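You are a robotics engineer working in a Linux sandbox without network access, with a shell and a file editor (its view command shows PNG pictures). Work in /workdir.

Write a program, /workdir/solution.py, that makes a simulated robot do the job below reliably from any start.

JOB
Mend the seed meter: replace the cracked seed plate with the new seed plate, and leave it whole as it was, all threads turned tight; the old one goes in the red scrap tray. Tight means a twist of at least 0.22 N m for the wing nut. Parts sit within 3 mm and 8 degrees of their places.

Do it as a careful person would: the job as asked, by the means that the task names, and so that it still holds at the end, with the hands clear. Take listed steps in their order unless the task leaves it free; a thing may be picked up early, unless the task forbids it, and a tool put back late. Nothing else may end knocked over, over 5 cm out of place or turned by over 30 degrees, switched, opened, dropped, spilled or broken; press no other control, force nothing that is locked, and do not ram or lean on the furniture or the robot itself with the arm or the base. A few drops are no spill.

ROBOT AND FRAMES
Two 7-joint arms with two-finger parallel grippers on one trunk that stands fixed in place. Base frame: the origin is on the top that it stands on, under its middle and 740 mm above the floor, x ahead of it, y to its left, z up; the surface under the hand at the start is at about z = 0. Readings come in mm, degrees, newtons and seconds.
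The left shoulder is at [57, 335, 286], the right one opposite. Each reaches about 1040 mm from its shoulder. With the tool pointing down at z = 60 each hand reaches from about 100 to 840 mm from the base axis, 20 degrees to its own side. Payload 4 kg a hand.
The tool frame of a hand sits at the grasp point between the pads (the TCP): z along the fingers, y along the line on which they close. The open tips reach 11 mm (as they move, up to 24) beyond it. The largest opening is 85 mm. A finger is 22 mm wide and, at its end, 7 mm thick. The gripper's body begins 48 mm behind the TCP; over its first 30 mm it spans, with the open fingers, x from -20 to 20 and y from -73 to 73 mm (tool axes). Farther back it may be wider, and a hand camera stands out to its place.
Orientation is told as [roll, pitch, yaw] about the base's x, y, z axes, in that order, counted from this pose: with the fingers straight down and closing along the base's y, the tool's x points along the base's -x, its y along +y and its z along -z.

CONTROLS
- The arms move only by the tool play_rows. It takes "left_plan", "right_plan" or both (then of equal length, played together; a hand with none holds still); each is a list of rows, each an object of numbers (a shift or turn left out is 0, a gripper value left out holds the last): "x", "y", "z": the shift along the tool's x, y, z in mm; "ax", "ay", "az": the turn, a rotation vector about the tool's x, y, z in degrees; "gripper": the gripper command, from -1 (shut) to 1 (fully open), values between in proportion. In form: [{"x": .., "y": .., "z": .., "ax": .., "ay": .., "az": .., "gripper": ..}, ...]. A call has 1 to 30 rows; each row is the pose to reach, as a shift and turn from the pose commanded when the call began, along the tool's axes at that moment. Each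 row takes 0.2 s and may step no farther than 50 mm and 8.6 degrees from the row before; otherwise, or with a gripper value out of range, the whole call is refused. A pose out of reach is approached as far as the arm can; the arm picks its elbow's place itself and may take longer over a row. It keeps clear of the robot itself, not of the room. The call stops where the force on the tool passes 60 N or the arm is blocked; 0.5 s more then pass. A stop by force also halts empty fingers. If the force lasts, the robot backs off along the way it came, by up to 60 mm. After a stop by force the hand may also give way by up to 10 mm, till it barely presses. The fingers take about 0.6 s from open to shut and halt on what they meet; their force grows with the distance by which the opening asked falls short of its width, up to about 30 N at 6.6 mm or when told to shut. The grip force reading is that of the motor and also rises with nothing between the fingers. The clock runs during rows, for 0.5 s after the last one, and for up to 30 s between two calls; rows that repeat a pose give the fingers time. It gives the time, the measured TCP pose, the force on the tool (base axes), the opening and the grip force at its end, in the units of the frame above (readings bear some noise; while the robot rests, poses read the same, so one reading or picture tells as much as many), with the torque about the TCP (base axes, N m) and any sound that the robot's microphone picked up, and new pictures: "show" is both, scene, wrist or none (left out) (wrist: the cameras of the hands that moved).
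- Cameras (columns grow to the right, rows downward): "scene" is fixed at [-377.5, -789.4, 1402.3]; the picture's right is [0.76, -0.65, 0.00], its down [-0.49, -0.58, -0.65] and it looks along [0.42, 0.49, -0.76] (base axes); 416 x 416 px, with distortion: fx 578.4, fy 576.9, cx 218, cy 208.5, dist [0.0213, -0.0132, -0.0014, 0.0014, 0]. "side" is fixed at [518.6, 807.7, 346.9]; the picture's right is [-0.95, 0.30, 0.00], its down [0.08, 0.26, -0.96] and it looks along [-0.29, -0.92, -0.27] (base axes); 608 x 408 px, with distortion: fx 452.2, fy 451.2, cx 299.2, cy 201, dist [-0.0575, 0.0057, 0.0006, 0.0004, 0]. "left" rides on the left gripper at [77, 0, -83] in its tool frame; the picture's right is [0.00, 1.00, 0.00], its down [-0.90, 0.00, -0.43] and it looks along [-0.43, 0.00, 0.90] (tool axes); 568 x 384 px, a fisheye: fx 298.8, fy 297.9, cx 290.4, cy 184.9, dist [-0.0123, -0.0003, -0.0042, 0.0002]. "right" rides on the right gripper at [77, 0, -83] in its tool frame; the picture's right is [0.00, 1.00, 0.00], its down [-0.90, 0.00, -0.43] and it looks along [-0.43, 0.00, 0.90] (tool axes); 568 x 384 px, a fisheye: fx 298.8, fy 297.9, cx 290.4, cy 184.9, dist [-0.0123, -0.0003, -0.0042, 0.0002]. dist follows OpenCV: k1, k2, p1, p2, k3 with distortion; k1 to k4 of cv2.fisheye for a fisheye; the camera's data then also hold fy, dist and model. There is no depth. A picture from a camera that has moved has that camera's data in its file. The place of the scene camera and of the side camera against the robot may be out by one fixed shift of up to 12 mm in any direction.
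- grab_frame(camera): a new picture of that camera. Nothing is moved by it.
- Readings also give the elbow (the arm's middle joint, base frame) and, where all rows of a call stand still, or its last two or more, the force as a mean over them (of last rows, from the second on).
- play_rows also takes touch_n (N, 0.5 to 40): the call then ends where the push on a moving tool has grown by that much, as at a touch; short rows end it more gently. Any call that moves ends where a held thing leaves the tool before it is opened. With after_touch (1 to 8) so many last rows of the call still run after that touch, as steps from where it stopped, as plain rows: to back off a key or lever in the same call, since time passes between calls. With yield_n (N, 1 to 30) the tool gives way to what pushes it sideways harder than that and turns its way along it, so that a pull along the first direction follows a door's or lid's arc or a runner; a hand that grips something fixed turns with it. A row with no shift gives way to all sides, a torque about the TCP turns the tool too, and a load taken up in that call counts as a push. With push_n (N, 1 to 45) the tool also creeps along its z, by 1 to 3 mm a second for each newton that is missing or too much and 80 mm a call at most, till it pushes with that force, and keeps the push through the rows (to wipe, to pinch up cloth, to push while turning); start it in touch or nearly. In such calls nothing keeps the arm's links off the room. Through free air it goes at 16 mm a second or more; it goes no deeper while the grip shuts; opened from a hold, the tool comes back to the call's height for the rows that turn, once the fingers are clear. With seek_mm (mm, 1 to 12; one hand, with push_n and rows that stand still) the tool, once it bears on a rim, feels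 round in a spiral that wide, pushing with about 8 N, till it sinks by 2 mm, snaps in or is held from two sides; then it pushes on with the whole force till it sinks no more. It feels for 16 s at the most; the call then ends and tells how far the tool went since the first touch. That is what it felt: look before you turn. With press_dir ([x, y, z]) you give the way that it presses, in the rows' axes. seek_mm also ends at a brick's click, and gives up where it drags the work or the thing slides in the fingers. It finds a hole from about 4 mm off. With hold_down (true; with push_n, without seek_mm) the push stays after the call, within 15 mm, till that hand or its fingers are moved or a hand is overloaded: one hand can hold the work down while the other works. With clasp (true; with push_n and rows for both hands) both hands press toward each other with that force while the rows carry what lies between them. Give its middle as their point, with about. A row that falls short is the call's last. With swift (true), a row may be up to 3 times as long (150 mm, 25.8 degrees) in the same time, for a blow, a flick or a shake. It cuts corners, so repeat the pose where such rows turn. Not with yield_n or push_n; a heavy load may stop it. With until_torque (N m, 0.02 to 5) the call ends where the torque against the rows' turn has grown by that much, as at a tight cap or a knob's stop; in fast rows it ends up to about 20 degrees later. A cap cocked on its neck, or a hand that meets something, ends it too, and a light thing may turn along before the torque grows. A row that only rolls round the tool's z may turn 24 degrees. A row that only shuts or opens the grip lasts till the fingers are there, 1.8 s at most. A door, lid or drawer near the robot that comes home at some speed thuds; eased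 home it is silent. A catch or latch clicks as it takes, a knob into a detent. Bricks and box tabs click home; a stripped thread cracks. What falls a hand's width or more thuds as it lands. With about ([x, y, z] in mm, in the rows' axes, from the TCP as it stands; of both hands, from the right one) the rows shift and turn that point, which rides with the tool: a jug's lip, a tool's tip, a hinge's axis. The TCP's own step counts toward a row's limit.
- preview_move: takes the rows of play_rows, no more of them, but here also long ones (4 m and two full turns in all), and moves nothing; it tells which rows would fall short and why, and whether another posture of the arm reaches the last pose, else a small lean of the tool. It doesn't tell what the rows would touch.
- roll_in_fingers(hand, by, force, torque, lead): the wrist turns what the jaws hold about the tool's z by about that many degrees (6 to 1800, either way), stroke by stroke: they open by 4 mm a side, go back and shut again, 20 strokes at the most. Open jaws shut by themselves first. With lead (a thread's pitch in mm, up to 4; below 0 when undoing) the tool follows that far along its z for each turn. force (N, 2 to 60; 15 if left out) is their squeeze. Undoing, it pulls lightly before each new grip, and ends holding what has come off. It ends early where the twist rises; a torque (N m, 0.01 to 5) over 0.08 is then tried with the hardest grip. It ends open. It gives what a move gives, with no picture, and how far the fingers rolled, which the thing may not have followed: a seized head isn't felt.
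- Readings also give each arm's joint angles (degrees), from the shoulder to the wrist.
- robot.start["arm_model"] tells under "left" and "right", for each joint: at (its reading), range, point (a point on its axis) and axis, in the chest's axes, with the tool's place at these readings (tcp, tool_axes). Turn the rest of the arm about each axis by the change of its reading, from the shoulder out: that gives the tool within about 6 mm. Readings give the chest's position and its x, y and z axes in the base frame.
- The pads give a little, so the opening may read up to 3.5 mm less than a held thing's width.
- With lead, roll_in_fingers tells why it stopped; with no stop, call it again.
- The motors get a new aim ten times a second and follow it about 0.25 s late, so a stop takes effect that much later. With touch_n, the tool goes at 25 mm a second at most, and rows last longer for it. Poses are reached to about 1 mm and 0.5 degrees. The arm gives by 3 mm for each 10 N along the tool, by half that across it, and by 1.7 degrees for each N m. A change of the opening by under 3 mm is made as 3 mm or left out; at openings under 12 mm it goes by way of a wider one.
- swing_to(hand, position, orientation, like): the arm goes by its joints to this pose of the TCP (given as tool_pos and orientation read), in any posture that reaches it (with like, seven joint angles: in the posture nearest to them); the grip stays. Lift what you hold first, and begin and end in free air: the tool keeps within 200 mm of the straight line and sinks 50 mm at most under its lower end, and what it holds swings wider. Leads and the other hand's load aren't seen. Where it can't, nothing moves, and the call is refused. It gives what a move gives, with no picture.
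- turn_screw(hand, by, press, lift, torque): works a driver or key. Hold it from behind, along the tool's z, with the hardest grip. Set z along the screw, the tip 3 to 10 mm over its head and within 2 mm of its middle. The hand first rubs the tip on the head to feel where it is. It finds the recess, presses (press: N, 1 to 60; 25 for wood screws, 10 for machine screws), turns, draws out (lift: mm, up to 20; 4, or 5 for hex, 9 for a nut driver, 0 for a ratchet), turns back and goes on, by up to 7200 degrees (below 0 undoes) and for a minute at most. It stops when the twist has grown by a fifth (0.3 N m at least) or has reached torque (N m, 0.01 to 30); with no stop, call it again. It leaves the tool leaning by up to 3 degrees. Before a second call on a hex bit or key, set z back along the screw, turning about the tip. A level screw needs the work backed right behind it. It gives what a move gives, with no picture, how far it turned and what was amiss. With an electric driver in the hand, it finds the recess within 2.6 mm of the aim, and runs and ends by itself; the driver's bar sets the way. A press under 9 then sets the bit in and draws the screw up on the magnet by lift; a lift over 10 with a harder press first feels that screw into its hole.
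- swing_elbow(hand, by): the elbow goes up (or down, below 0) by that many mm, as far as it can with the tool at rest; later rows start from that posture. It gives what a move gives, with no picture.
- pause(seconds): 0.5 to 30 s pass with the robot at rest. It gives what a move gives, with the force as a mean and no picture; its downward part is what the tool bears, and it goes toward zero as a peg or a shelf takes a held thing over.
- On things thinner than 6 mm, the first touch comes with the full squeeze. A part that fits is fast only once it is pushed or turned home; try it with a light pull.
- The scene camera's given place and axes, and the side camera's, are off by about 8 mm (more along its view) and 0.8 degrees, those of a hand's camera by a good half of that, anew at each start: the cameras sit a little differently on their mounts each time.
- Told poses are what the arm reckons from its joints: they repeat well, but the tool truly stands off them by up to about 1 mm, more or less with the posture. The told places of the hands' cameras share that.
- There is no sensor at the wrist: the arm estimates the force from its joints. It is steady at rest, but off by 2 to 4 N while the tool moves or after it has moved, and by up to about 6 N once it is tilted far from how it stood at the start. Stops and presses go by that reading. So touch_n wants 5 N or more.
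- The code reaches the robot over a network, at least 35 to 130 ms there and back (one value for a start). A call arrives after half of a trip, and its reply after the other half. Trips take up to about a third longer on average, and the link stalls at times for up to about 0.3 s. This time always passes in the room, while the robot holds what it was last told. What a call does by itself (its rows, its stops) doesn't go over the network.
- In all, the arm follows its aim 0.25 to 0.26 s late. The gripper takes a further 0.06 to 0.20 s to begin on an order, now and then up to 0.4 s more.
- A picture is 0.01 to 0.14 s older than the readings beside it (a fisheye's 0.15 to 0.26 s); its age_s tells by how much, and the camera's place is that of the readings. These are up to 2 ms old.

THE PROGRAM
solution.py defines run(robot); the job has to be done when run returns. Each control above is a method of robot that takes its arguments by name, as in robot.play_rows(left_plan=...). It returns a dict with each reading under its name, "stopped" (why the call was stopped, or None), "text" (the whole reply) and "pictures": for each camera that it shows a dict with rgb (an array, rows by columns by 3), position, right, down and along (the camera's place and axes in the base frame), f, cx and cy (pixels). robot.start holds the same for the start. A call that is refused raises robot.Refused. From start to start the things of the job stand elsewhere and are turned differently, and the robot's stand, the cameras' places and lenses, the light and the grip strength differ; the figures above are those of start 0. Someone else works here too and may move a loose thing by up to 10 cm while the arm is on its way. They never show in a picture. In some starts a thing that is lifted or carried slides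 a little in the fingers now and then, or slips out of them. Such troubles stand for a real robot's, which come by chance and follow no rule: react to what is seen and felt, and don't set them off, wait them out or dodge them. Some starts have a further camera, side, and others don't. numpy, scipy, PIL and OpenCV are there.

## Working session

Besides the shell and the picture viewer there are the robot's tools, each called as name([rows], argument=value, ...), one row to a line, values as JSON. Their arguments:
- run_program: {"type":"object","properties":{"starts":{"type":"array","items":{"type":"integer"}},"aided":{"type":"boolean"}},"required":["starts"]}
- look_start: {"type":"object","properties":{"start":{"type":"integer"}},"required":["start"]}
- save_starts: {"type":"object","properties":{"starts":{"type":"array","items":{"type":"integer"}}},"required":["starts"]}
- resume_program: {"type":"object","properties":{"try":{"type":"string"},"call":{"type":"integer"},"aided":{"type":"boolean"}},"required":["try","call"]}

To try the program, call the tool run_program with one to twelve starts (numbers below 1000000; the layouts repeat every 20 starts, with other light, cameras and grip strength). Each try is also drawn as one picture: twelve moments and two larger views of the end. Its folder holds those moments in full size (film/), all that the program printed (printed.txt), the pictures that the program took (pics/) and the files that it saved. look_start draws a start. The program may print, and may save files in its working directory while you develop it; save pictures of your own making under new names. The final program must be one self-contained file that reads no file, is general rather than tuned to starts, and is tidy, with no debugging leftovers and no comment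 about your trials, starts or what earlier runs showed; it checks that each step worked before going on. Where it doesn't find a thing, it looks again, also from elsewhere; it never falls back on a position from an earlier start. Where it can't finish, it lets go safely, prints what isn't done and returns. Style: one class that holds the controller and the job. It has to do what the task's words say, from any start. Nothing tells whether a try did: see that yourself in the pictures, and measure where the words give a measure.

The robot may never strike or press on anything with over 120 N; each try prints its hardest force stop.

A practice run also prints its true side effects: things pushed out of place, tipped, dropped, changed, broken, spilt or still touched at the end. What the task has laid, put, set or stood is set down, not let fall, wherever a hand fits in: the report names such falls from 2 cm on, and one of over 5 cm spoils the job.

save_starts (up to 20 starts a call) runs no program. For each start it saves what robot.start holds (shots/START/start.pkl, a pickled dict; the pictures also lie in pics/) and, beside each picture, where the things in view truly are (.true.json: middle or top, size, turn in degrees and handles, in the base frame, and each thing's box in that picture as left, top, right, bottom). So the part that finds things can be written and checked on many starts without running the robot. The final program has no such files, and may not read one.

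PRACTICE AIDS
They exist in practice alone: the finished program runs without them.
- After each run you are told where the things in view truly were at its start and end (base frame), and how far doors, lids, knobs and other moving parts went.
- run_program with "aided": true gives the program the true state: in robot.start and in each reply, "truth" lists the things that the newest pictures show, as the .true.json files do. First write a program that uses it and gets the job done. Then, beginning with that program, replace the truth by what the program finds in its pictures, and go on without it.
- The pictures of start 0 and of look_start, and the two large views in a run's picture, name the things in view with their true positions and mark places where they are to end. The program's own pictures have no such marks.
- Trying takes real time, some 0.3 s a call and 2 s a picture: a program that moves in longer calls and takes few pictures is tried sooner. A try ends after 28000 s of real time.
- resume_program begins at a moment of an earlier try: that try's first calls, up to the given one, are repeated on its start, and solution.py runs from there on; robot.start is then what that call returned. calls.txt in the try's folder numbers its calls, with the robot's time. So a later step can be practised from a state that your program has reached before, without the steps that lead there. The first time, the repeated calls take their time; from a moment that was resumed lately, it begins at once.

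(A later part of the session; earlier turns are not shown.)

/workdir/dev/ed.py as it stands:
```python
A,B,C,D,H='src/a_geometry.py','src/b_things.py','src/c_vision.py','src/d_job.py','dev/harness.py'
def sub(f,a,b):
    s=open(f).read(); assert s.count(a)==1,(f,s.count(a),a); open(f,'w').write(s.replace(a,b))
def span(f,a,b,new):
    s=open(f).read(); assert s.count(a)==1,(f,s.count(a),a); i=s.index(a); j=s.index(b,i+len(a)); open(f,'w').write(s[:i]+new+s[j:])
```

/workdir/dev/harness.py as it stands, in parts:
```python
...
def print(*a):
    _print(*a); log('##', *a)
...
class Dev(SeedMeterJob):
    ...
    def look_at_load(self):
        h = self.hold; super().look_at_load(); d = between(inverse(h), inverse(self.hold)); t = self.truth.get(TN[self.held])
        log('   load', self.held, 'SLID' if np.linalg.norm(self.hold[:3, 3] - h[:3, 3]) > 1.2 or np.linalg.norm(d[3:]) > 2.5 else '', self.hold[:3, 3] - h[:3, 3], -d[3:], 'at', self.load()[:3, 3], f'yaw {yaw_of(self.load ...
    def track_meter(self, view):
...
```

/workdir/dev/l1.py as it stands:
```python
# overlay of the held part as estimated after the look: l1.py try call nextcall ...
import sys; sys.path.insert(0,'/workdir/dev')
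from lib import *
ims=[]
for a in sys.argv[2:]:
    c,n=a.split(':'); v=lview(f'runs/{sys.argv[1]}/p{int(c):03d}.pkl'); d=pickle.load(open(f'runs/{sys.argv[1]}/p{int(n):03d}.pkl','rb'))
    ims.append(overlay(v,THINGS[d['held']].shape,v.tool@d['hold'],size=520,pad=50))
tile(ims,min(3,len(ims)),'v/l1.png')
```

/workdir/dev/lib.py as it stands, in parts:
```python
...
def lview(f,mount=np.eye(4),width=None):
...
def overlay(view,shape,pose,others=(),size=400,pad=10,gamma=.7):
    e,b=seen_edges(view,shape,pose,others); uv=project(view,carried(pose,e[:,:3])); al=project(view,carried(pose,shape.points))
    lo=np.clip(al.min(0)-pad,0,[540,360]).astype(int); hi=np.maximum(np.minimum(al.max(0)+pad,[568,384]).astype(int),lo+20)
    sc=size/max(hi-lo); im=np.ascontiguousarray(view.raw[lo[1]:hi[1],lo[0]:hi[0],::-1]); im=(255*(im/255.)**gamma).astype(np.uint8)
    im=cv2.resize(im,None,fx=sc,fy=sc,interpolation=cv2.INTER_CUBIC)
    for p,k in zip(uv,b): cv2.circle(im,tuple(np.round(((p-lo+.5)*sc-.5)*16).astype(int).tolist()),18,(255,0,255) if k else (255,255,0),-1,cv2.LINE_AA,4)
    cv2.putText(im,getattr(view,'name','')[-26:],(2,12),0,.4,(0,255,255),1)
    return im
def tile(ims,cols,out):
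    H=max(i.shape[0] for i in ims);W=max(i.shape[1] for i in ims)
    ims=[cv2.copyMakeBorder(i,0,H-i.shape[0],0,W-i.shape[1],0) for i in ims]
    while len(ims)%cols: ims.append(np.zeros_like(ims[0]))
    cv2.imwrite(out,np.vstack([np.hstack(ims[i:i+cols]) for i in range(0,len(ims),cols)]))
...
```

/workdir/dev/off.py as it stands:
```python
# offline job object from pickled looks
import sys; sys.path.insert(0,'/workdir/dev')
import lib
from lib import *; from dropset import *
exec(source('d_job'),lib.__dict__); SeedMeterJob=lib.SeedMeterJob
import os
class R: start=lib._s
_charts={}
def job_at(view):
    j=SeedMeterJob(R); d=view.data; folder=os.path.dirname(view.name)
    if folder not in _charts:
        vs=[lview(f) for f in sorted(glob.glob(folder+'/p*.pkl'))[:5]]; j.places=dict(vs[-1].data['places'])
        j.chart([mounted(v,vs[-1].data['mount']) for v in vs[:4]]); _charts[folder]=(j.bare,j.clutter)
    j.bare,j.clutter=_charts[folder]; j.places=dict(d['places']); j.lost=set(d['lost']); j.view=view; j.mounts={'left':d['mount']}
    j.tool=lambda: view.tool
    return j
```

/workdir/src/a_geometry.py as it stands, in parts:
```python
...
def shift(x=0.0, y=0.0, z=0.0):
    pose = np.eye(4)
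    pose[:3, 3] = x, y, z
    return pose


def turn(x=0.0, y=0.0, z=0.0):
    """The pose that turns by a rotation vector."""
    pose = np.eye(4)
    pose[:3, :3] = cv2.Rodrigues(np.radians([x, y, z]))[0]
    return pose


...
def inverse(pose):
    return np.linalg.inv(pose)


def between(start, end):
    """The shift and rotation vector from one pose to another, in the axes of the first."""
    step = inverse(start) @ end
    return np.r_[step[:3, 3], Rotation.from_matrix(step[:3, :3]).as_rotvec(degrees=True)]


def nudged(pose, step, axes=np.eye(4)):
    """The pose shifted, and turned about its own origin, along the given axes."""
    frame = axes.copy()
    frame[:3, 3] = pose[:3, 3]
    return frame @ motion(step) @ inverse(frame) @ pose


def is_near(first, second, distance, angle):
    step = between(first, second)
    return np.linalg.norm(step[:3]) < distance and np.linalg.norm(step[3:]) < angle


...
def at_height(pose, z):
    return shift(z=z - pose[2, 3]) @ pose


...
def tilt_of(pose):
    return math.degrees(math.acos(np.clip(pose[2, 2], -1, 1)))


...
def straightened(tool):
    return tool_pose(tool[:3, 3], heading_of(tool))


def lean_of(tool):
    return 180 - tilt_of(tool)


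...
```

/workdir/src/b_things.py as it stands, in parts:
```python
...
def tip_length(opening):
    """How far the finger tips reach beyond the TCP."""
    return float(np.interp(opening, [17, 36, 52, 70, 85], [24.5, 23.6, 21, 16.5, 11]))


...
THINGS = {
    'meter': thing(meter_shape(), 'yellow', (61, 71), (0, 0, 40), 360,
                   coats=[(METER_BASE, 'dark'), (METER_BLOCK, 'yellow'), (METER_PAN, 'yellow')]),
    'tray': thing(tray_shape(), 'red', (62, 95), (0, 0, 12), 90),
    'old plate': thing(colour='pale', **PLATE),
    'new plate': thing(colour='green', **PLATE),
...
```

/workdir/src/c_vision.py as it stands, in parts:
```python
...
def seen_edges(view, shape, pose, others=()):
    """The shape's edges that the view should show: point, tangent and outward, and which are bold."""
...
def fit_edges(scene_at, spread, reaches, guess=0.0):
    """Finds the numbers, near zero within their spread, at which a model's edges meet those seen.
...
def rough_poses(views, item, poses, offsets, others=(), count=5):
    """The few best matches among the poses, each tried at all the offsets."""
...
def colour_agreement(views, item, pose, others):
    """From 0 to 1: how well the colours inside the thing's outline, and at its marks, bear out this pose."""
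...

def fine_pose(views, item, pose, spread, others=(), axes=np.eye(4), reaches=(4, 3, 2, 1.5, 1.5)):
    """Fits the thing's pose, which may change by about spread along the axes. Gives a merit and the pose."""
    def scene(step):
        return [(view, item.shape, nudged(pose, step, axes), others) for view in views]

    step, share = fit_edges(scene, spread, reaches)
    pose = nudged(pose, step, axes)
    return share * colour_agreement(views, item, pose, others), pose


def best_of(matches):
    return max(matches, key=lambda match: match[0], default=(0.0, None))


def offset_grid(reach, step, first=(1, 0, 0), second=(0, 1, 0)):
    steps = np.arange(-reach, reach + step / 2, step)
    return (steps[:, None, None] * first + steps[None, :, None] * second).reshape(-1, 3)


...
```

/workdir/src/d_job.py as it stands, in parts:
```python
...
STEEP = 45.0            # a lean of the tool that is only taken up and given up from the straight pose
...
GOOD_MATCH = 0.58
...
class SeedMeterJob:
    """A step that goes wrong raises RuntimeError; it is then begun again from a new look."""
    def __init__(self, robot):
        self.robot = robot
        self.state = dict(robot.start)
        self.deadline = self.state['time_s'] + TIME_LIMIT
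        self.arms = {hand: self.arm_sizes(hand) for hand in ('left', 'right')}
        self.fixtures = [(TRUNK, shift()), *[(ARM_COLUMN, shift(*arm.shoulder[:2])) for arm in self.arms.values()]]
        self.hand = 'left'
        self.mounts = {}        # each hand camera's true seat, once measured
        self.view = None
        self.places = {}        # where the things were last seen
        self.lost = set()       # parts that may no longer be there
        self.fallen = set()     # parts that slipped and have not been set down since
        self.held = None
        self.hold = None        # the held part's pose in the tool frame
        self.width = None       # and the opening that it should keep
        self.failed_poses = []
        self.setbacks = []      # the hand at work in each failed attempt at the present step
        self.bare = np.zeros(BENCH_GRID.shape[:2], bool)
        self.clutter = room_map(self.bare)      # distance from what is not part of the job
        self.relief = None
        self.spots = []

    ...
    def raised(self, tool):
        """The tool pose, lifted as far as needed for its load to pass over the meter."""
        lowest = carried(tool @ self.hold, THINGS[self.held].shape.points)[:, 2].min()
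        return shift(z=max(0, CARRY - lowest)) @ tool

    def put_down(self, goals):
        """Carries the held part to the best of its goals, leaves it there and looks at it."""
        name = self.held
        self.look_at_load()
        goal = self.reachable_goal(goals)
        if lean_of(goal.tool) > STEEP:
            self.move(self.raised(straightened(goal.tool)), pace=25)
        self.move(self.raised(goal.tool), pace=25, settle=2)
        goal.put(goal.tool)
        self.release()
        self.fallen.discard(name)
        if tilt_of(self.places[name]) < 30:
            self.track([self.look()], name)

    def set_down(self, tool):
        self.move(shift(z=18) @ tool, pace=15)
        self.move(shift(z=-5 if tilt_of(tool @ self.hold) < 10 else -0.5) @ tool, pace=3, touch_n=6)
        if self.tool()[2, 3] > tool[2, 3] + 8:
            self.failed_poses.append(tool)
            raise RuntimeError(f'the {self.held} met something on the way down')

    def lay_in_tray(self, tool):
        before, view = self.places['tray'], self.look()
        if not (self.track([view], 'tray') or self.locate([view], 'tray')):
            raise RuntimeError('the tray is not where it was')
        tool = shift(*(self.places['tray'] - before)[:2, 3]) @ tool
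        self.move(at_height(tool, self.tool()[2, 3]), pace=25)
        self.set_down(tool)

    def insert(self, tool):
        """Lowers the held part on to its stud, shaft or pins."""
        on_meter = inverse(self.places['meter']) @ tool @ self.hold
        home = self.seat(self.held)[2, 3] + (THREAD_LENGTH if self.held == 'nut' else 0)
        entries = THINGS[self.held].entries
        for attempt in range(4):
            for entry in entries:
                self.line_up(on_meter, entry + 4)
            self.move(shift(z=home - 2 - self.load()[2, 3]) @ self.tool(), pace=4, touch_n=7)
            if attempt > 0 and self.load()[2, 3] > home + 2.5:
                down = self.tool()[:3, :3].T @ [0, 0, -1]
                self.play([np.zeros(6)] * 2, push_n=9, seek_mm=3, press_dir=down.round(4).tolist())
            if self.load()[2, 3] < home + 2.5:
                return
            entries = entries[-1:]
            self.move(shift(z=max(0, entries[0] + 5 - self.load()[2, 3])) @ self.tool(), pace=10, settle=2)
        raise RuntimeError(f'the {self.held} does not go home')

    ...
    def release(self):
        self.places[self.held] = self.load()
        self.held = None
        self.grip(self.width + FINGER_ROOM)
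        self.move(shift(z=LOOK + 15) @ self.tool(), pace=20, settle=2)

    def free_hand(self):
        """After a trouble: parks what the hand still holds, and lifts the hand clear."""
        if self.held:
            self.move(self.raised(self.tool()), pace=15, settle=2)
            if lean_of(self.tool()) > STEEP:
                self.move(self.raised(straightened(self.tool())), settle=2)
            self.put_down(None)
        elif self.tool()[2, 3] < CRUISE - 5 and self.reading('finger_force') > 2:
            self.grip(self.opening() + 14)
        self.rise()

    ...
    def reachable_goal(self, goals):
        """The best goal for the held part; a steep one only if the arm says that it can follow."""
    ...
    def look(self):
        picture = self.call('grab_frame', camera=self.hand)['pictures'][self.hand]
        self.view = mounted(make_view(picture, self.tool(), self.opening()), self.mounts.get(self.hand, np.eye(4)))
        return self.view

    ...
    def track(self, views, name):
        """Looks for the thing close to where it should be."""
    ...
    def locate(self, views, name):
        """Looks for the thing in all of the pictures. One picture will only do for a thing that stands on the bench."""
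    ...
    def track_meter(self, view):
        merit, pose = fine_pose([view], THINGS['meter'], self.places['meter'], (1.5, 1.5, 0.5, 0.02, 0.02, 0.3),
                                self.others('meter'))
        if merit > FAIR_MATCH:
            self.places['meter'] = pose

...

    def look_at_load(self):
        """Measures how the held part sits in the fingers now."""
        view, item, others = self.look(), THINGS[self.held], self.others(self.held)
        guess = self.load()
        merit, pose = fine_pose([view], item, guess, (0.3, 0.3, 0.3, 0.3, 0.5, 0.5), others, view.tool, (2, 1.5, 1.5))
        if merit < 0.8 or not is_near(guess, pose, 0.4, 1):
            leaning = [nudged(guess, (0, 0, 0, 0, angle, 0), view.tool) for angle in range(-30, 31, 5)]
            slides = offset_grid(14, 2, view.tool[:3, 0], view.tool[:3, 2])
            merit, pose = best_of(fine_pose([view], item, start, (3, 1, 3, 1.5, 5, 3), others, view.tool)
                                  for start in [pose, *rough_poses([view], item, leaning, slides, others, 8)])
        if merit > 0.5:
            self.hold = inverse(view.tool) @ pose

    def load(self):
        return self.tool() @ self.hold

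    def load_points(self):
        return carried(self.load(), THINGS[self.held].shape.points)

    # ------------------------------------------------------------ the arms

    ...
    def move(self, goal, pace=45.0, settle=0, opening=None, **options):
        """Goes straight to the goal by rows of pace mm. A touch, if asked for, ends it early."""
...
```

```bash
cd /workdir; cat > /tmp/e.py <<'EOF'
import sys; sys.path.insert(0,'/workdir/dev')
from ed import *
span(D,"    def put_down(self, goals):","    def insert(self, tool):",'''    def put_down(self, goals):
        """Carries the held part to the best of its goals, leaves it there and looks at it."""
        name = self.held
        self.look_at_load()
        for _ in range(4):
            hold, goal = self.hold, self.reachable_goal(goals)
            for pose, after in itertools.pairwise([self.tool(), goal.tool, goal.tool]):
                if max(lean_of(pose), lean_of(after)) > STEEP:
                    self.move(self.raised(straightened(pose)), pace=25)
            self.move(self.raised(goal.tool), pace=25, settle=2)
            self.look_at_load()
            if is_near(hold, self.hold, 3, 6):
                break
        goal.put(goal.tool)
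        self.release()
        self.fallen.discard(name)
        if tilt_of(self.places[name]) < 30:
            self.track([self.look()], name)

    def set_down(self, tool):
        """Lowers the part until it touches. An early touch is only put up with after a setback."""
        self.move(shift(z=33) @ tool, pace=15)
        self.move(shift(z=-5 if tilt_of(tool @ self.hold) < 10 else -0.5) @ tool, pace=3, touch_n=6)
        if self.tool()[2, 3] > tool[2, 3] + (25 if self.setbacks else 8):
            self.failed_poses.append(tool)
            raise RuntimeError(f'the {self.held} met something on the way down')

    def lay_in_tray(self, tool):
        before = self.places['tray']
        if not (self.track([self.view], 'tray') or self.locate([self.view], 'tray')):
            raise RuntimeError('the tray is not where it was')
        tool = shift(*(self.places['tray'] - before)[:2, 3]) @ tool
        self.move(at_height(tool, self.tool()[2, 3]), pace=25)
        self.set_down(tool)

''')
sub(D,"""            for pose, after in itertools.pairwise([self.tool(), goal.tool, goal.tool]):
                if max(lean_of(pose), lean_of(after)) > STEEP:
                    self.move(self.raised(straightened(pose)), pace=25)
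""","""            for pose in (self.tool(), goal.tool):
                if lean_of(pose) > STEEP:
                    self.move(self.raised(straightened(pose)), pace=25)
""")
sub(D,"""            if lean_of(self.tool()) > STEEP:
                self.move(self.raised(straightened(self.tool())), settle=2)
            self.put_down(None)""","""            self.put_down(None)""")
span(D,"    def look_at_load(self):","    def load(self):",'''    def look_at_load(self):
        """Measures how the held part sits in the fingers: as before, slid a little, or swung round their tips."""
        view, item, others = self.look(), THINGS[self.held], self.others(self.held)
        guess, tips = self.load(), view.tool @ shift(z=tip_length(self.width) - 4)

        def best_among(poses):
            slides = offset_grid(14, 2, view.tool[:3, 0], view.tool[:3, 2])
            return best_of(fine_pose([view], item, start, (3, 1, 3, 1.5, 5, 3), others, view.tool)
                           for start in [guess, *rough_poses([view], item, poses, slides, others, 8)])

        merit, pose = fine_pose([view], item, guess, (0.3, 0.3, 0.3, 0.3, 0.5, 0.5), others, view.tool, (2, 1.5, 1.5))
        if merit < 0.8 or not is_near(guess, pose, 0.4, 1):
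            merit, pose = best_among([nudged(guess, (0, 0, 0, 0, angle, 0), view.tool) for angle in range(-30, 31, 5)])
        if merit < GOOD_MATCH:
            swung = best_among([tips @ turn(y=angle) @ inverse(tips) @ guess for angle in range(30, 331, 6)])
            merit, pose = swung if swung[0] > merit + 0.1 else (merit, pose)
        if merit > 0.5:
            self.hold = inverse(view.tool) @ pose

''')
EOF
python3 /tmp/e.py
cat > dev/l2.py <<'EOF'
# look_at_load on all logged looks: merits of every stage
import sys; sys.path.insert(0,'/workdir/dev')
from off import *
import collections
M=collections.defaultdict(list); ims=[]
for folder in sys.argv[2:]:
    for f in sorted(glob.glob(folder+'/p*.pkl')):
        d=pickle.load(open(f,'rb'))
        if 'look_at_load' not in d['who']: continue
        v=lview(f); j=SeedMeterJob(R); j.places=dict(d['places']); j.lost=set(d['lost']); j.tool=lambda: v.tool; j.look=lambda: v; j.held,j.hold,j.width=d['held'],d['hold'],d['width']
        seen=[]; fp=lib.fine_pose; bo=lib.best_of
        def spy(*a,**k):
            r=fp(*a,**k); seen.append(r[0]); return r
        lib.fine_pose=spy; t=time.time(); j.look_at_load(); lib.fine_pose=fp
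        st=[seen[0], max(seen[1:10],default=0), max(seen[10:],default=0)]; M[j.held].append(max(st))
        if len(seen)>10:
            ch=between(d['hold'],j.hold); print(f[5:-4],j.held,np.round(st,2),ch.round(0),f'{time.time()-t:.1f}s',flush=True); ims.append(overlay(v,THINGS[j.held].shape,j.load(),size=300,pad=30))
for k in M: print(k,len(M[k]),np.percentile(M[k],[0,2,10,50]).round(2))
if ims: tile(ims[:24],6,f'v/l2{sys.argv[1]}.png')
EOF
export OMP_NUM_THREADS=1; (timeout 550 python3 dev/l2.py a runs/022_* runs/020_* > v/g2a.txt 2>&1 & timeout 550 python3 dev/l2.py b runs/021_* > v/g2b.txt 2>&1; wait); cat v/g2a.txt v/g2b.txt
```

```text
022_start43/p094 brush [0.05 0.33 0.94] [-16.  -0.  16.  -2. 138.   0.] 1.3s
022_start43/p099 brush [0.04 0.33 0.96] [-11.  -0.  21.  -2. 138.   0.] 1.4s
022_start43/p104 brush [0.02 0.35 0.94] [-16.  -0.  16.  -2. 138.   0.] 1.4s
022_start43/p109 brush [0.   0.33 0.96] [-16.  -0.  16.  -2. 138.   0.] 1.4s
022_start43/p114 brush [0.02 0.31 0.45] [ 0.  0.  0. -0.  0. -0.] 1.4s
022_start43/p119 brush [0.02 0.31 0.65] [  1.   0.   6.   1. -36.   1.] 1.3s
022_start43/p124 brush [0.01 0.31 0.95] [ 22.  -0.  19.   1. -89.   1.] 1.2s
022_start43/p129 brush [0.05 0.35 0.98] [-13.  -0.  20.  -1. 138.   0.] 0.9s
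022_start43/p139 brush [0.47 0.54 0.46] [20.  0. -0. -0. -5. -0.] 1.2s
022_start46/p194 cone [0.44 0.55 0.56] [ 0.  0.  1. -0.  0. -0.] 0.7s
nut 78 [0.8  0.83 0.86 0.93]
cone 52 [0.56 0.6  0.89 0.95]
brush 65 [0.45 0.56 0.84 0.92]
old plate 12 [0.86 0.87 0.9  0.93]
new plate 68 [0.8  0.84 0.88 0.92]
021_start12/p094 cone [0.54 0.52 0.61] [ 0. -0. -0. -0.  0. -0.] 0.7s
021_start23/p347 cone [0.14 0.26 0.59] [  -1.   -0.    9.   59. -104.   -0.] 0.7s
021_start23/p350 cone [0.29 0.4  0.57] [   6.    3.   -4.   60. -103.    0.] 0.7s
021_start23/p352 cone [0.28 0.35 0.57] [   5.    3.   -2.   60. -104.   -0.] 0.7s
021_start23/p354 cone [0.3  0.34 0.46] [ 0.  0.  0. -0. -0. -0.] 0.7s
021_start25/p275 cone [0.31 0.46 0.5 ] [0. 0. 0. 0. 0. 0.] 0.6s
021_start25/p278 cone [0.49 0.56 0.56] [-1.  1.  1.  0.  0.  0.] 0.5s
021_start25/p280 cone [0.57 0.57 0.57] [ 0. -0.  0.  0.  0. -0.] 0.5s
021_start25/p282 cone [0.54 0.55 0.65] [-0.  0. -0. -0. -0.  0.] 0.5s
021_start25/p284 cone [0.57 0.57 0.6 ] [-0. -0. -0.  0.  0. -0.] 0.7s
021_start26/p242 cone [0.17 0.54 0.61] [-0. -1.  1.  0.  0. -0.] 0.7s
021_start26/p245 cone [0.5  0.54 0.55] [ 0. -0.  0. -0.  0. -0.] 0.7s
021_start26/p247 cone [0.48 0.53 0.58] [-0.  0.  0. -0. -0. -0.] 0.7s
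021_start26/p249 cone [0.53 0.53 0.61] [-0. -0. -0. -0. -0. -0.] 0.8s
021_start28/p628 nut [0.21 0.32 0.36] [ 0. -0.  0. -0. -0. -0.] 0.8s
021_start33/p288 cone [0.18 0.23 0.59] [   6.    4.   -3.   60. -105.    0.] 0.8s
nut 61 [0.36 0.63 0.82 0.89]
cone 73 [0.46 0.52 0.58 0.9 ]
brush 77 [0.8  0.8  0.83 0.91]
old plate 13 [0.86 0.86 0.88 0.94]
new plate 64 [0.81 0.82 0.88 0.93]
```

View /workdir/v/l2b.png

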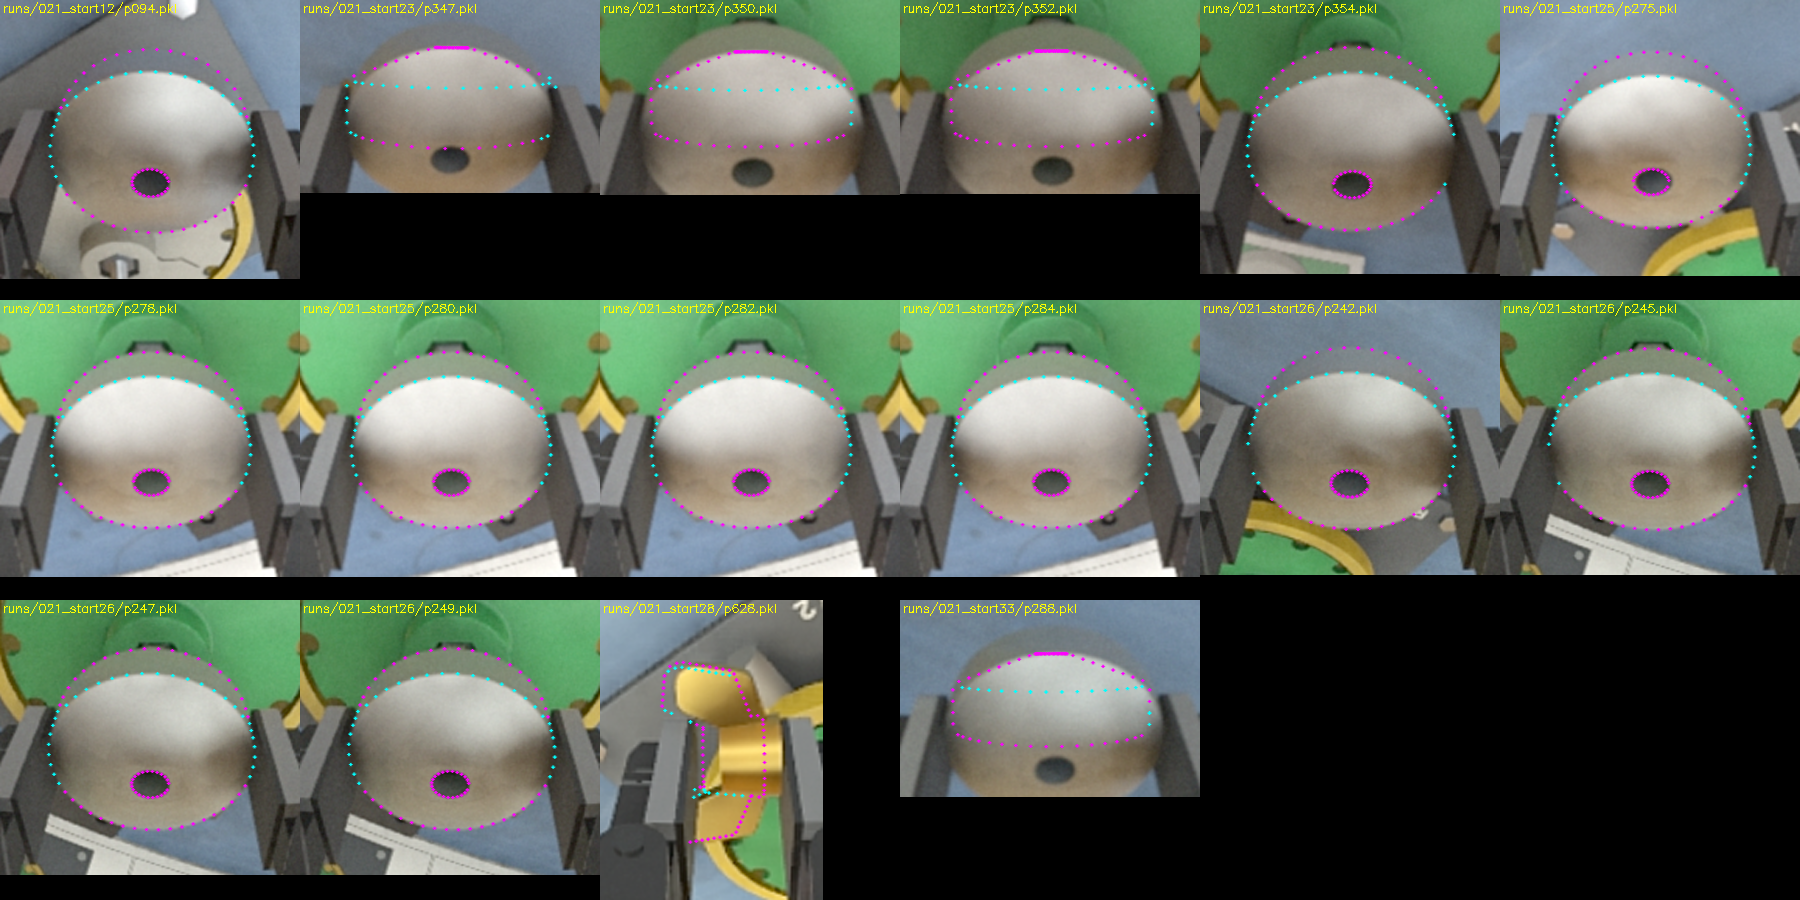

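View /workdir/v/l2a.png

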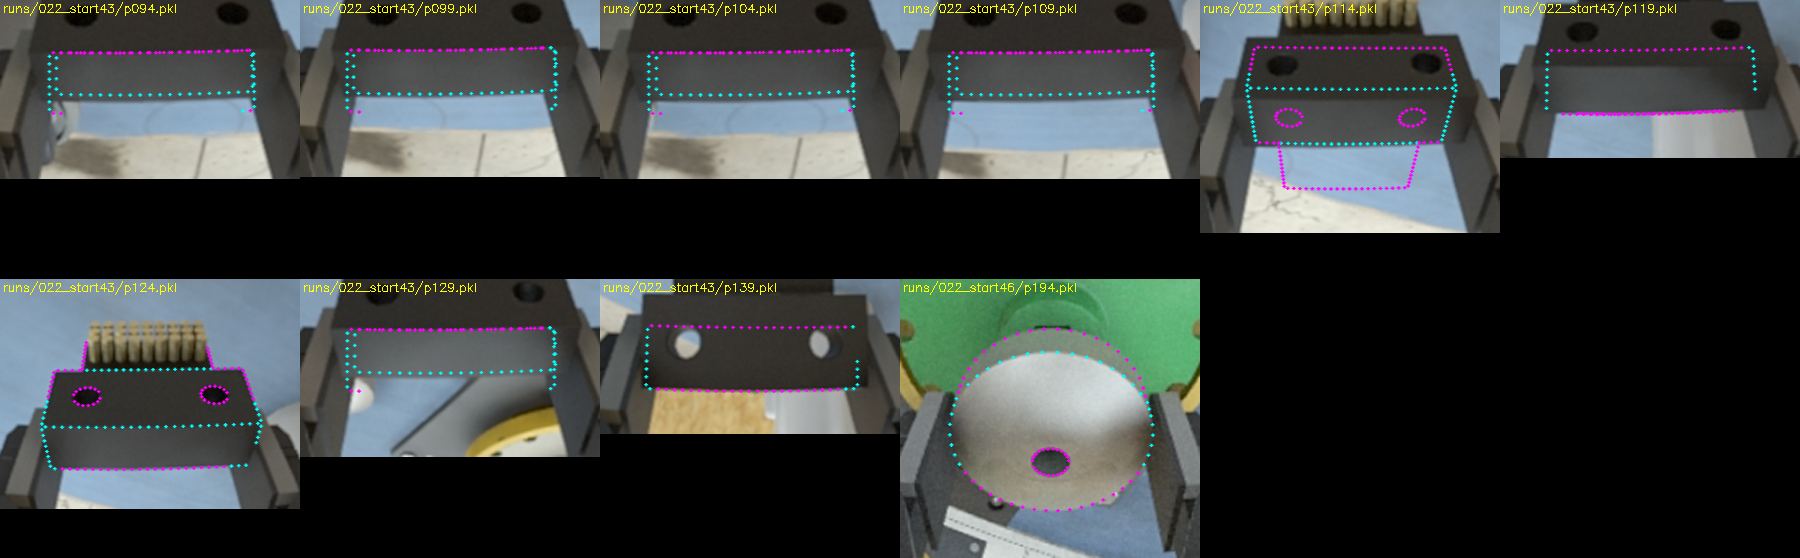

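```bash
cd /workdir; cat > dev/l3.py <<'EOF'
import sys; sys.path.insert(0,'/workdir/dev')
from lib import *
import collections
M=collections.defaultdict(list)
for folder in sys.argv[1:]:
    for f in sorted(glob.glob(folder+'/p*.pkl')):
        d=pickle.load(open(f,'rb'))
        if 'look_at_load' not in d['who']: continue
        v=lview(f); e,b=seen_edges(v,THINGS[d['held']].shape,v.tool@d['hold']); M[d['held'],lean_of(d['hold'])<35].append((b.sum(),len(b)))
for k in sorted(M): print(k,len(M[k]),np.percentile(M[k],[0,10,50,100],axis=0).T.round(0).tolist())
v=lview('runs/022_start43/p094.pkl'); d=v.data; guess=v.tool@d['hold']; tips = v.tool @ shift(z=tip_length(52) - 4)
print([(a,int(seen_edges(v,THINGS['brush'].shape,tips @ turn(y=a) @ inverse(tips) @ guess)[1].sum())) for a in range(0,360,15)])
v=lview('runs/021_start23/p350.pkl'); d=v.data; guess=v.tool@d['hold']; tips = v.tool @ shift(z=tip_length(52) - 4)
print([(a,int(seen_edges(v,THINGS['cone'].shape,tips @ turn(y=a) @ inverse(tips) @ guess)[1].sum())) for a in range(0,360,15)])
EOF
export OMP_NUM_THREADS=1; python3 dev/l3.py runs/021_* runs/020_*
```

```text
('brush', False) 4 [[76.0, 78.0, 91.0, 109.0], [133.0, 136.0, 164.0, 207.0]]
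('brush', True) 73 [[78.0, 82.0, 105.0, 114.0], [165.0, 181.0, 188.0, 214.0]]
('cone', False) 9 [[56.0, 56.0, 57.0, 72.0], [85.0, 87.0, 90.0, 102.0]]
('cone', True) 64 [[59.0, 61.0, 62.0, 65.0], [77.0, 88.0, 92.0, 96.0]]
('new plate', True) 64 [[118.0, 120.0, 127.0, 130.0], [171.0, 181.0, 191.0, 214.0]]
('nut', False) 6 [[68.0, 72.0, 100.0, 104.0], [91.0, 101.0, 166.0, 171.0]]
('nut', True) 72 [[66.0, 67.0, 70.0, 99.0], [114.0, 142.0, 152.0, 171.0]]
('old plate', True) 13 [[120.0, 121.0, 125.0, 130.0], [171.0, 175.0, 180.0, 195.0]]
[(0, 116), (15, 111), (30, 88), (45, 53), (60, 69), (75, 87), (90, 87), (105, 86), (120, 87), (135, 76), (150, 102), (165, 97), (180, 96), (195, 87), (210, 58), (225, 41), (240, 65), (255, 80), (270, 91), (285, 104), (300, 100), (315, 96), (330, 109), (345, 116)]
[(0, 63), (15, 62), (30, 73), (45, 58), (60, 63), (75, 60), (90, 61), (105, 61), (120, 56), (135, 47), (150, 50), (165, 64), (180, 62), (195, 62), (210, 60), (225, 63), (240, 60), (255, 75), (270, 61), (285, 60), (300, 56), (315, 49), (330, 52), (345, 64)]
```

```bash
cd /workdir; cat > /tmp/e.py <<'EOF'
import sys; sys.path.insert(0,'/workdir/dev')
from ed import *
span(C,"def fine_pose(","def best_of(",'''def edge_pose(views, item, pose, spread, others=(), axes=np.eye(4), reaches=(4, 3, 2, 1.5, 1.5)):
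    """Fits the thing's pose, which may change by about spread along the axes. Gives the share of edges met, and it."""
    def scene(step):
        return [(view, item.shape, nudged(pose, step, axes), others) for view in views]

    step, share = fit_edges(scene, spread, reaches)
    return share, nudged(pose, step, axes)


def fine_pose(views, item, pose, spread, others=()):
    """The same, with a merit that also weighs the colours."""
    share, pose = edge_pose(views, item, pose, spread, others)
    return share * colour_agreement(views, item, pose, others), pose


''')
span(D,"    def look_at_load(self):","    def load(self):",'''    def look_at_load(self):
        """Measures how the held part sits in the fingers now. False if it has turned too far to tell."""
        view, item, others = self.look(), THINGS[self.held], self.others(self.held)
        guess = self.load()
        share, pose = edge_pose([view], item, guess, (0.3, 0.3, 0.3, 0.3, 0.5, 0.5), others, view.tool, (2, 1.5, 1.5))
        if share < 0.8 or not is_near(guess, pose, 0.4, 1):
            leaning = [nudged(guess, (0, 0, 0, 0, angle, 0), view.tool) for angle in range(-30, 31, 5)]
            slides = offset_grid(14, 2, view.tool[:3, 0], view.tool[:3, 2])
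            share, pose = best_of(edge_pose([view], item, start, (3, 1, 3, 1.5, 5, 3), others, view.tool)
                                  for start in [pose, *rough_poses([view], item, leaning, slides, others, 8)])
        if share > GOOD_MATCH:
            self.hold = inverse(view.tool) @ pose
        return share > GOOD_MATCH

''')
EOF
python3 /tmp/e.py; sed -i 's/fp=lib.fine_pose/fp=lib.edge_pose/; s/lib.fine_pose=spy/lib.edge_pose=spy/; s/lib.fine_pose=fp/lib.edge_pose=fp/; s/if len(seen)>10:/if max(st)<.76:/' dev/l2.py
export OMP_NUM_THREADS=1; (timeout 550 python3 dev/l2.py a runs/022_* runs/020_* > v/g2a.txt 2>&1 & timeout 550 python3 dev/l2.py b runs/021_* runs/019* > v/g2b.txt 2>&1; wait); cat v/g2a.txt v/g2b.txt
```

```text
022_start43/p094 brush [0.09 0.33 0.  ] [ 0.  0.  0. -0.  0. -0.] 0.4s
022_start43/p099 brush [0.06 0.33 0.  ] [ 0.  0.  0. -0.  0. -0.] 0.4s
022_start43/p104 brush [0.03 0.35 0.  ] [ 0.  0.  0. -0.  0. -0.] 0.5s
022_start43/p109 brush [0.   0.36 0.  ] [ 0.  0.  0. -0.  0. -0.] 0.5s
022_start43/p114 brush [0.03 0.31 0.  ] [ 0.  0.  0. -0.  0. -0.] 0.5s
022_start43/p119 brush [0.03 0.31 0.  ] [ 0.  0.  0. -0.  0. -0.] 0.5s
022_start43/p124 brush [0.02 0.31 0.  ] [ 0.  0.  0. -0.  0. -0.] 0.4s
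022_start43/p129 brush [0.06 0.35 0.  ] [ 0.  0.  0. -0.  0. -0.] 0.5s
022_start43/p134 brush [0.18 0.64 0.  ] [-13.  -0.  -1.  -0. -35.  -0.] 0.5s
022_start43/p139 brush [0.65 0.71 0.  ] [ 6.  0.  0. -0. -0. -0.] 0.3s
022_start43/p145 brush [0.   0.68 0.  ] [-12.  -0.   4.   0.   6.   0.] 0.3s
nut 78 [0.8  0.83 0.86 0.93]
cone 52 [0.84 0.87 0.89 0.95]
brush 65 [0.31 0.31 0.35 0.9 ]
old plate 12 [0.86 0.87 0.9  0.93]
new plate 68 [0.8  0.84 0.88 0.92]
021_start12/p094 cone [0.73 0.71 0.  ] [ 0. -0. -0. -0.  0.  0.] 0.3s
021_start22/p163 nut [0.64 0.75 0.  ] [-0.  0. -1.  1. -0. -0.] 0.3s
021_start28/p107 nut [0.32 0.62 0.  ] [ 1. -1.  2.  2. -3.  2.] 0.2s
021_start28/p628 nut [0.21 0.32 0.  ] [ 0. -0.  0. -0. -0. -0.] 0.3s
019_start12/p085 nut [0.51 0.67 0.  ] [ 1. -0. -1. -0. -0. -1.] 0.2s
019_start15/p072 nut [0.74 0.75 0.  ] [-0. -0.  1.  0. -2.  0.] 0.2s
019_start16/p142 old plate [0.17 0.39 0.  ] [-0.  0. -0.  0. -0. -0.] 0.4s
019_start16/p516 nut [0.19 0.44 0.  ] [-0. -0.  0.  0. -0.  0.] 0.3s
019_start24/p072 nut [0.2  0.38 0.  ] [-0.  0.  0.  0.  0. -0.] 0.3s
019_start24/p077 nut [0.17 0.23 0.  ] [-0.  0.  0.  0.  0. -0.] 0.3s
019_start24/p082 nut [0.13 0.24 0.  ] [-0.  0.  0.  0.  0. -0.] 0.3s
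nut 116 [0.23 0.33 0.79 0.89]
cone 121 [0.73 0.8  0.86 0.94]
brush 129 [0.78 0.8  0.83 0.91]
old plate 24 [0.39 0.6  0.86 0.93]
new plate 127 [0.8  0.83 0.87 0.93]
```

```bash
cd /workdir; cat > /tmp/e.py <<'EOF'
import sys; sys.path.insert(0,'/workdir/dev')
from ed import *
sub(D,'''now. False if it has turned too far to tell."""''','''now, unless it has turned too far to tell."""''')
sub(D,"""        if share > GOOD_MATCH:
            self.hold = inverse(view.tool) @ pose
        return share > GOOD_MATCH
""","""        self.hold_is_known = share > GOOD_MATCH
        if self.hold_is_known:
            self.hold = inverse(view.tool) @ pose
""")
sub(D,"        self.width = None       # and the opening that it should keep\n","        self.hold_is_known = False\n        self.width = None       # the opening that the held part should keep\n")
sub(D,"hold, goal = self.hold, self.reachable_goal(goals)","hold, goal = self.hold, self.reachable_goal(goals if self.hold_is_known else None)")
sub(D,"            if is_near(hold, self.hold, 3, 6):\n","            if is_near(hold, self.hold, 3, 6) and (self.hold_is_known or goal.put == self.set_down):\n")
sub(D,'''An early touch is only put up with after a setback."""''','''An early touch will do if its hold is in doubt."""''')
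sub(D,"(25 if self.setbacks else 8):","(8 if self.hold_is_known and not self.setbacks else 28):")
sub(D,"""            self.look_at_load()
            self.track_meter(self.view)
""","""            self.look_at_load()
            if not self.hold_is_known:
                raise RuntimeError(f'the {self.held} has turned in the fingers')
            self.track_meter(self.view)
""")
sub(H,"'SLID' if","'UNSURE' if not self.hold_is_known else 'SLID' if")
EOF
python3 /tmp/e.py; python3 dev/l1.py 019_start16 142:142 516:516; grep -n "^142 " -B8 -A12 runs/019_start16/log.txt | cut -c1-220
```

```text
177-135 283.8 carry>approach>travel>move l [289.9 100.8 112.3] [ -0.1  -0.1 179.9] w 55.6 F [-1.   0.4  0.9] Tz -0.07 J [ 49  20   6 125  -4  35 -41]  
178-136 LOOK carry>approach>look>look
179-   note old plate 0.91 [290.1 100.2  35.8] yaw 0.2 tilt 0.1 ('err', array([ 0.1,  0.2, -0.2]), -90.0, 0)
180-137 284.7 bring>carry>grasp>move l [290.5  99.8  96.6] [   0.     0.  -179.6] w 55.6 F [-0.7  1.3  2.1] Tz 0.11 J [ 49  22   6 126  -4  32 -41]  
181-138 286.6 bring>carry>grasp>move l [289.9  99.6  67. ] [  0.    0.  179.9] w 55.6 F [-1.2 -0.3  1.9] Tz 0.17 J [ 48  27   5 128  -5  25 -40]  
182-139 288.3 bring>carry>grasp>grip l [289.8  99.6  66.9] [  0.    0.  179.9] w 33.6 F [-0.7  0.7  1.5] Tz 0.26 J [ 48  27   5 128  -5  25 -40]  
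183-140 LOOK carry>lift>look>look
184-141 290.2 bring>carry>lift>move l [289.7  99.8 133.1] [  0.    0.  179.9] w 33.6 F [-1.6  0.2 -1.3] Tz 0.19 J [ 50  18   6 124  -3  39 -42]   load-err [-0.3 -0.1  6. ] tilt 0/0
185:142 LOOK look_at_load>look_at_load>look>look load-err [-0.3 -0.1  6. ] tilt 0/0
186-   load old plate  [0. 0. 0.] [ 0. -0. -0.] at [289.7  99.9 102. ] yaw 0.1 tilt 0.1
187-   goal old plate lay_in_tray [ 313.1 -187.9   35.2] 180 pitch 0 tilt 0 cost 0
188-143 294.2 bring>carry>put_down>move l [ 313.7 -187.4  132.7] [  0.1   0.  179.9] w 33.6 F [-1.3  1.6 -0.3] Tz 0.06 J [ 67  45   6  72  -5  63 -60]   load-err [-0.3  0.7  5.6] tilt 0/0
189-144 LOOK put_down>lay_in_tray>look>look load-err [-0.3  0.7  5.6] tilt 0/0
190-   note tray 0.93 [ 311.5 -188.4   -0.1] yaw 90.3 tilt 0.1 ('err', array([ 1.5,  1.6, -0.6]), -90.0, 0)
191-145 295.1 carry>put_down>lay_in_tray>move l [ 312.  -188.7  132.7] [  0.    0.  179.9] w 33.6 F [-0.5  0.9 -1.3] Tz -0.09 J [ 67  45   6  72  -5  63 -60]   load-err [0.  0.4 5.6] tilt 0/0
192-146 296.9 put_down>lay_in_tray>set_down>move l [ 311.2 -188.5   53.7] [ -0.2  -0.2 179.9] w 33.6 F [-0.8  0.2  1.1] Tz 0.14 J [ 67  51   6  76  -6  54 -60]   load-err [ 0.2 -0.3  5.6] tilt 0/0
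193-147 298.9 put_down>lay_in_tray>set_down>move l [ 311.6 -188.9   40.8] [  0.   -0.1 179.9] w 33.6 F [-0.9  0.7  3.6] Tz 0.21 J [ 67  52   6  77  -6  52 -60] stopped in row 7 (left hand): the force on the tool changed 
194-148 300.2 carry>put_down>release>grip l [ 311.5 -188.8   40.8] [ -0.1  -0.1 179.9] w 55.9 F [-0.9  0.8  0. ] Tz 0.32 J [ 67  52   6  77  -6  52 -60]  
195-149 301.7 carry>put_down>release>move l [ 311.1 -188.8  101.3] [  0.   -0.1 179.9] w 55.9 F [-1.3  0.  -1.4] Tz 0.17 J [ 67  47   6  74  -5  59 -60]  
196-150 LOOK carry>put_down>look>look
197-   note old plate 0.79 [ 312.5 -188.3    4.6] yaw 0.1 tilt 0.4 ('err', array([0.4, 0.6, 0.6]), -90.0, 0)
```

View /workdir/v/l1.png

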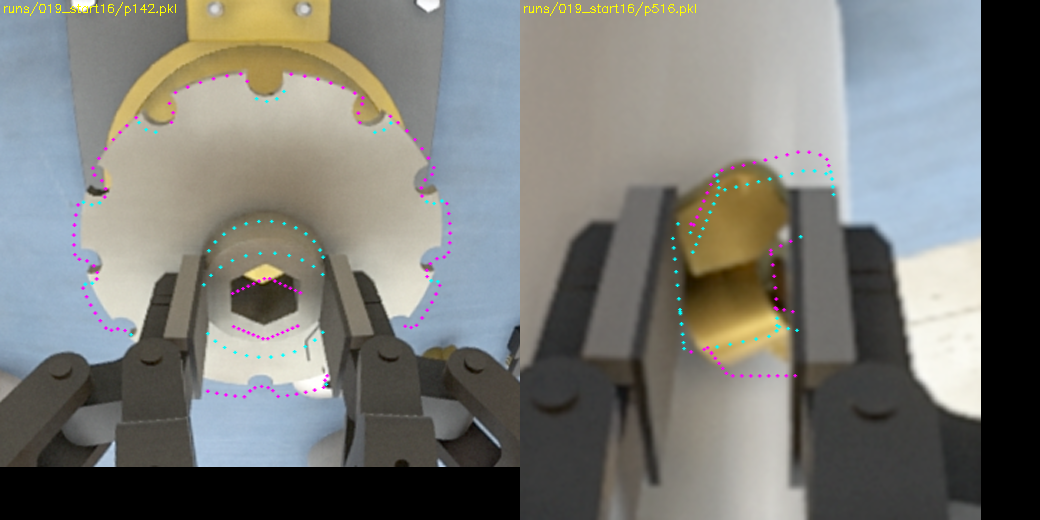

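```bash
cd /workdir; cat > dev/l4.py <<'EOF'
# recovery of made-up slides
import sys; sys.path.insert(0,'/workdir/dev')
from off import *
import collections
rng=np.random.default_rng(1); M=collections.defaultdict(list); T=[]
for folder in sys.argv[1:]:
    n=collections.Counter()
    for f in sorted(glob.glob(folder+'/p*.pkl')):
        d=pickle.load(open(f,'rb'))
        if 'look_at_load' not in d['who'] or n[d['held']]>=3: continue
        v=lview(f); j=SeedMeterJob(R); j.places=dict(d['places']); j.lost=set(d['lost']); j.tool=lambda: v.tool; j.look=lambda: v; j.held,j.hold,j.width=d['held'],d['hold'],d['width']
        j.look_at_load()
        if not j.hold_is_known or lean_of(j.hold)>30: continue
        true=j.hold; n[j.held]+=1
        for k in range(3):
            tips=shift(z=tip_length(j.width)-6); e=[rng.uniform(-5,5),rng.uniform(-2,11),rng.uniform(-28,28)*(k>0)]
            j.hold=inverse(shift(e[0],0,e[1])@tips@turn(y=e[2])@inverse(tips))@true; t=time.time(); j.look_at_load(); T.append(time.time()-t)
            b=between(true,j.hold); ok=np.linalg.norm(b[:3])<1.5 and np.linalg.norm(b[3:5])<3
            M[j.held].append(0 if ok else 2 if j.hold_is_known else 1)
            if not ok: print(f[5:-4],j.held,np.round(e),j.hold_is_known,b.round(0))
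for k in M: print(k,np.bincount(M[k],minlength=3))
print('time',np.mean(T))
EOF
export OMP_NUM_THREADS=1; (timeout 550 python3 dev/l4.py runs/022_start4[0-2,4-9] > v/g2a.txt 2>&1 & timeout 550 python3 dev/l4.py runs/021_start2* runs/021_start33 > v/g2b.txt 2>&1; wait); tail -n 26 v/g2a.txt; tail -n 6 v/g2b.txt
```

```text
022_start47/p157 brush [-2. 11. -6.] False [-2.  0. 11. -0.  6. -0.]
022_start47/p200 nut [ -5.   4. -12.] True [-1.  0.  1.  1.  1. -0.]
022_start47/p200 nut [-4.  8. -9.] True [-1.  0.  1.  1.  2. -0.]
022_start48/p054 nut [ 3.  7. 22.] True [-1. -0.  1.  0. -0. -0.]
022_start48/p090 brush [  2.   9. -20.] True [  2.  -0.   4.   0. -50.  -1.]
022_start48/p127 new plate [-2.  6.  0.] False [ 3. -0.  5.  0. -0. -0.]
022_start48/p129 new plate [ 0.  7. -0.] False [ 1. -0.  6. -0. -0.  0.]
022_start48/p129 new plate [-4. 11. 18.] False [ 4. -0.  8.  0. 18.  0.]
022_start48/p129 new plate [ 3. 10. 26.] False [-2. -0. 12.  0. 26.  0.]
022_start48/p181 nut [ 5. 10. 28.] True [ 2. -1.  3.  1.  0. -0.]
022_start48/p184 nut [ -0.   6. -22.] True [  7.  -3.   8.  -4. -11.  -1.]
022_start49/p052 nut [-2. 10.  0.] True [-1. -0.  1.  0.  0.  0.]
022_start49/p086 brush [-3. 11. 23.] True [-1. -0. -1. -0.  1.  0.]
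022_start49/p110 old plate [  1.   4. -24.] False [-3.  0.  4.  0. 24. -0.]
022_start49/p130 new plate [-1.  9. -0.] False [ 1. -2.  9.  0.  0. -0.]
022_start49/p130 new plate [  1.   8. -12.] False [  1.  -2.   8. -10.  -6.   0.]
022_start49/p133 new plate [-0.  5. -0.] False [ 1. -1.  5.  0. -0.  0.]
022_start49/p198 nut [4. 7. 0.] True [-1.  0.  1.  0.  1. -0.]
022_start49/p198 nut [-1.  3. -7.] True [-2.  1.  2.  1.  2. -0.]
022_start49/p201 nut [-0.  9.  0.] True [-1.  1.  1.  1.  2. -0.]
nut [47  1 33]
cone [77  1  3]
brush [72  1  8]
old plate [26  4  0]
new plate [56 25  0]
time 0.33216761195726985
nut [43  0 23]
cone [67  2  3]
brush [57  2 13]
old plate [27  3  0]
new plate [56 16  0]
time 0.33572105031747085
```

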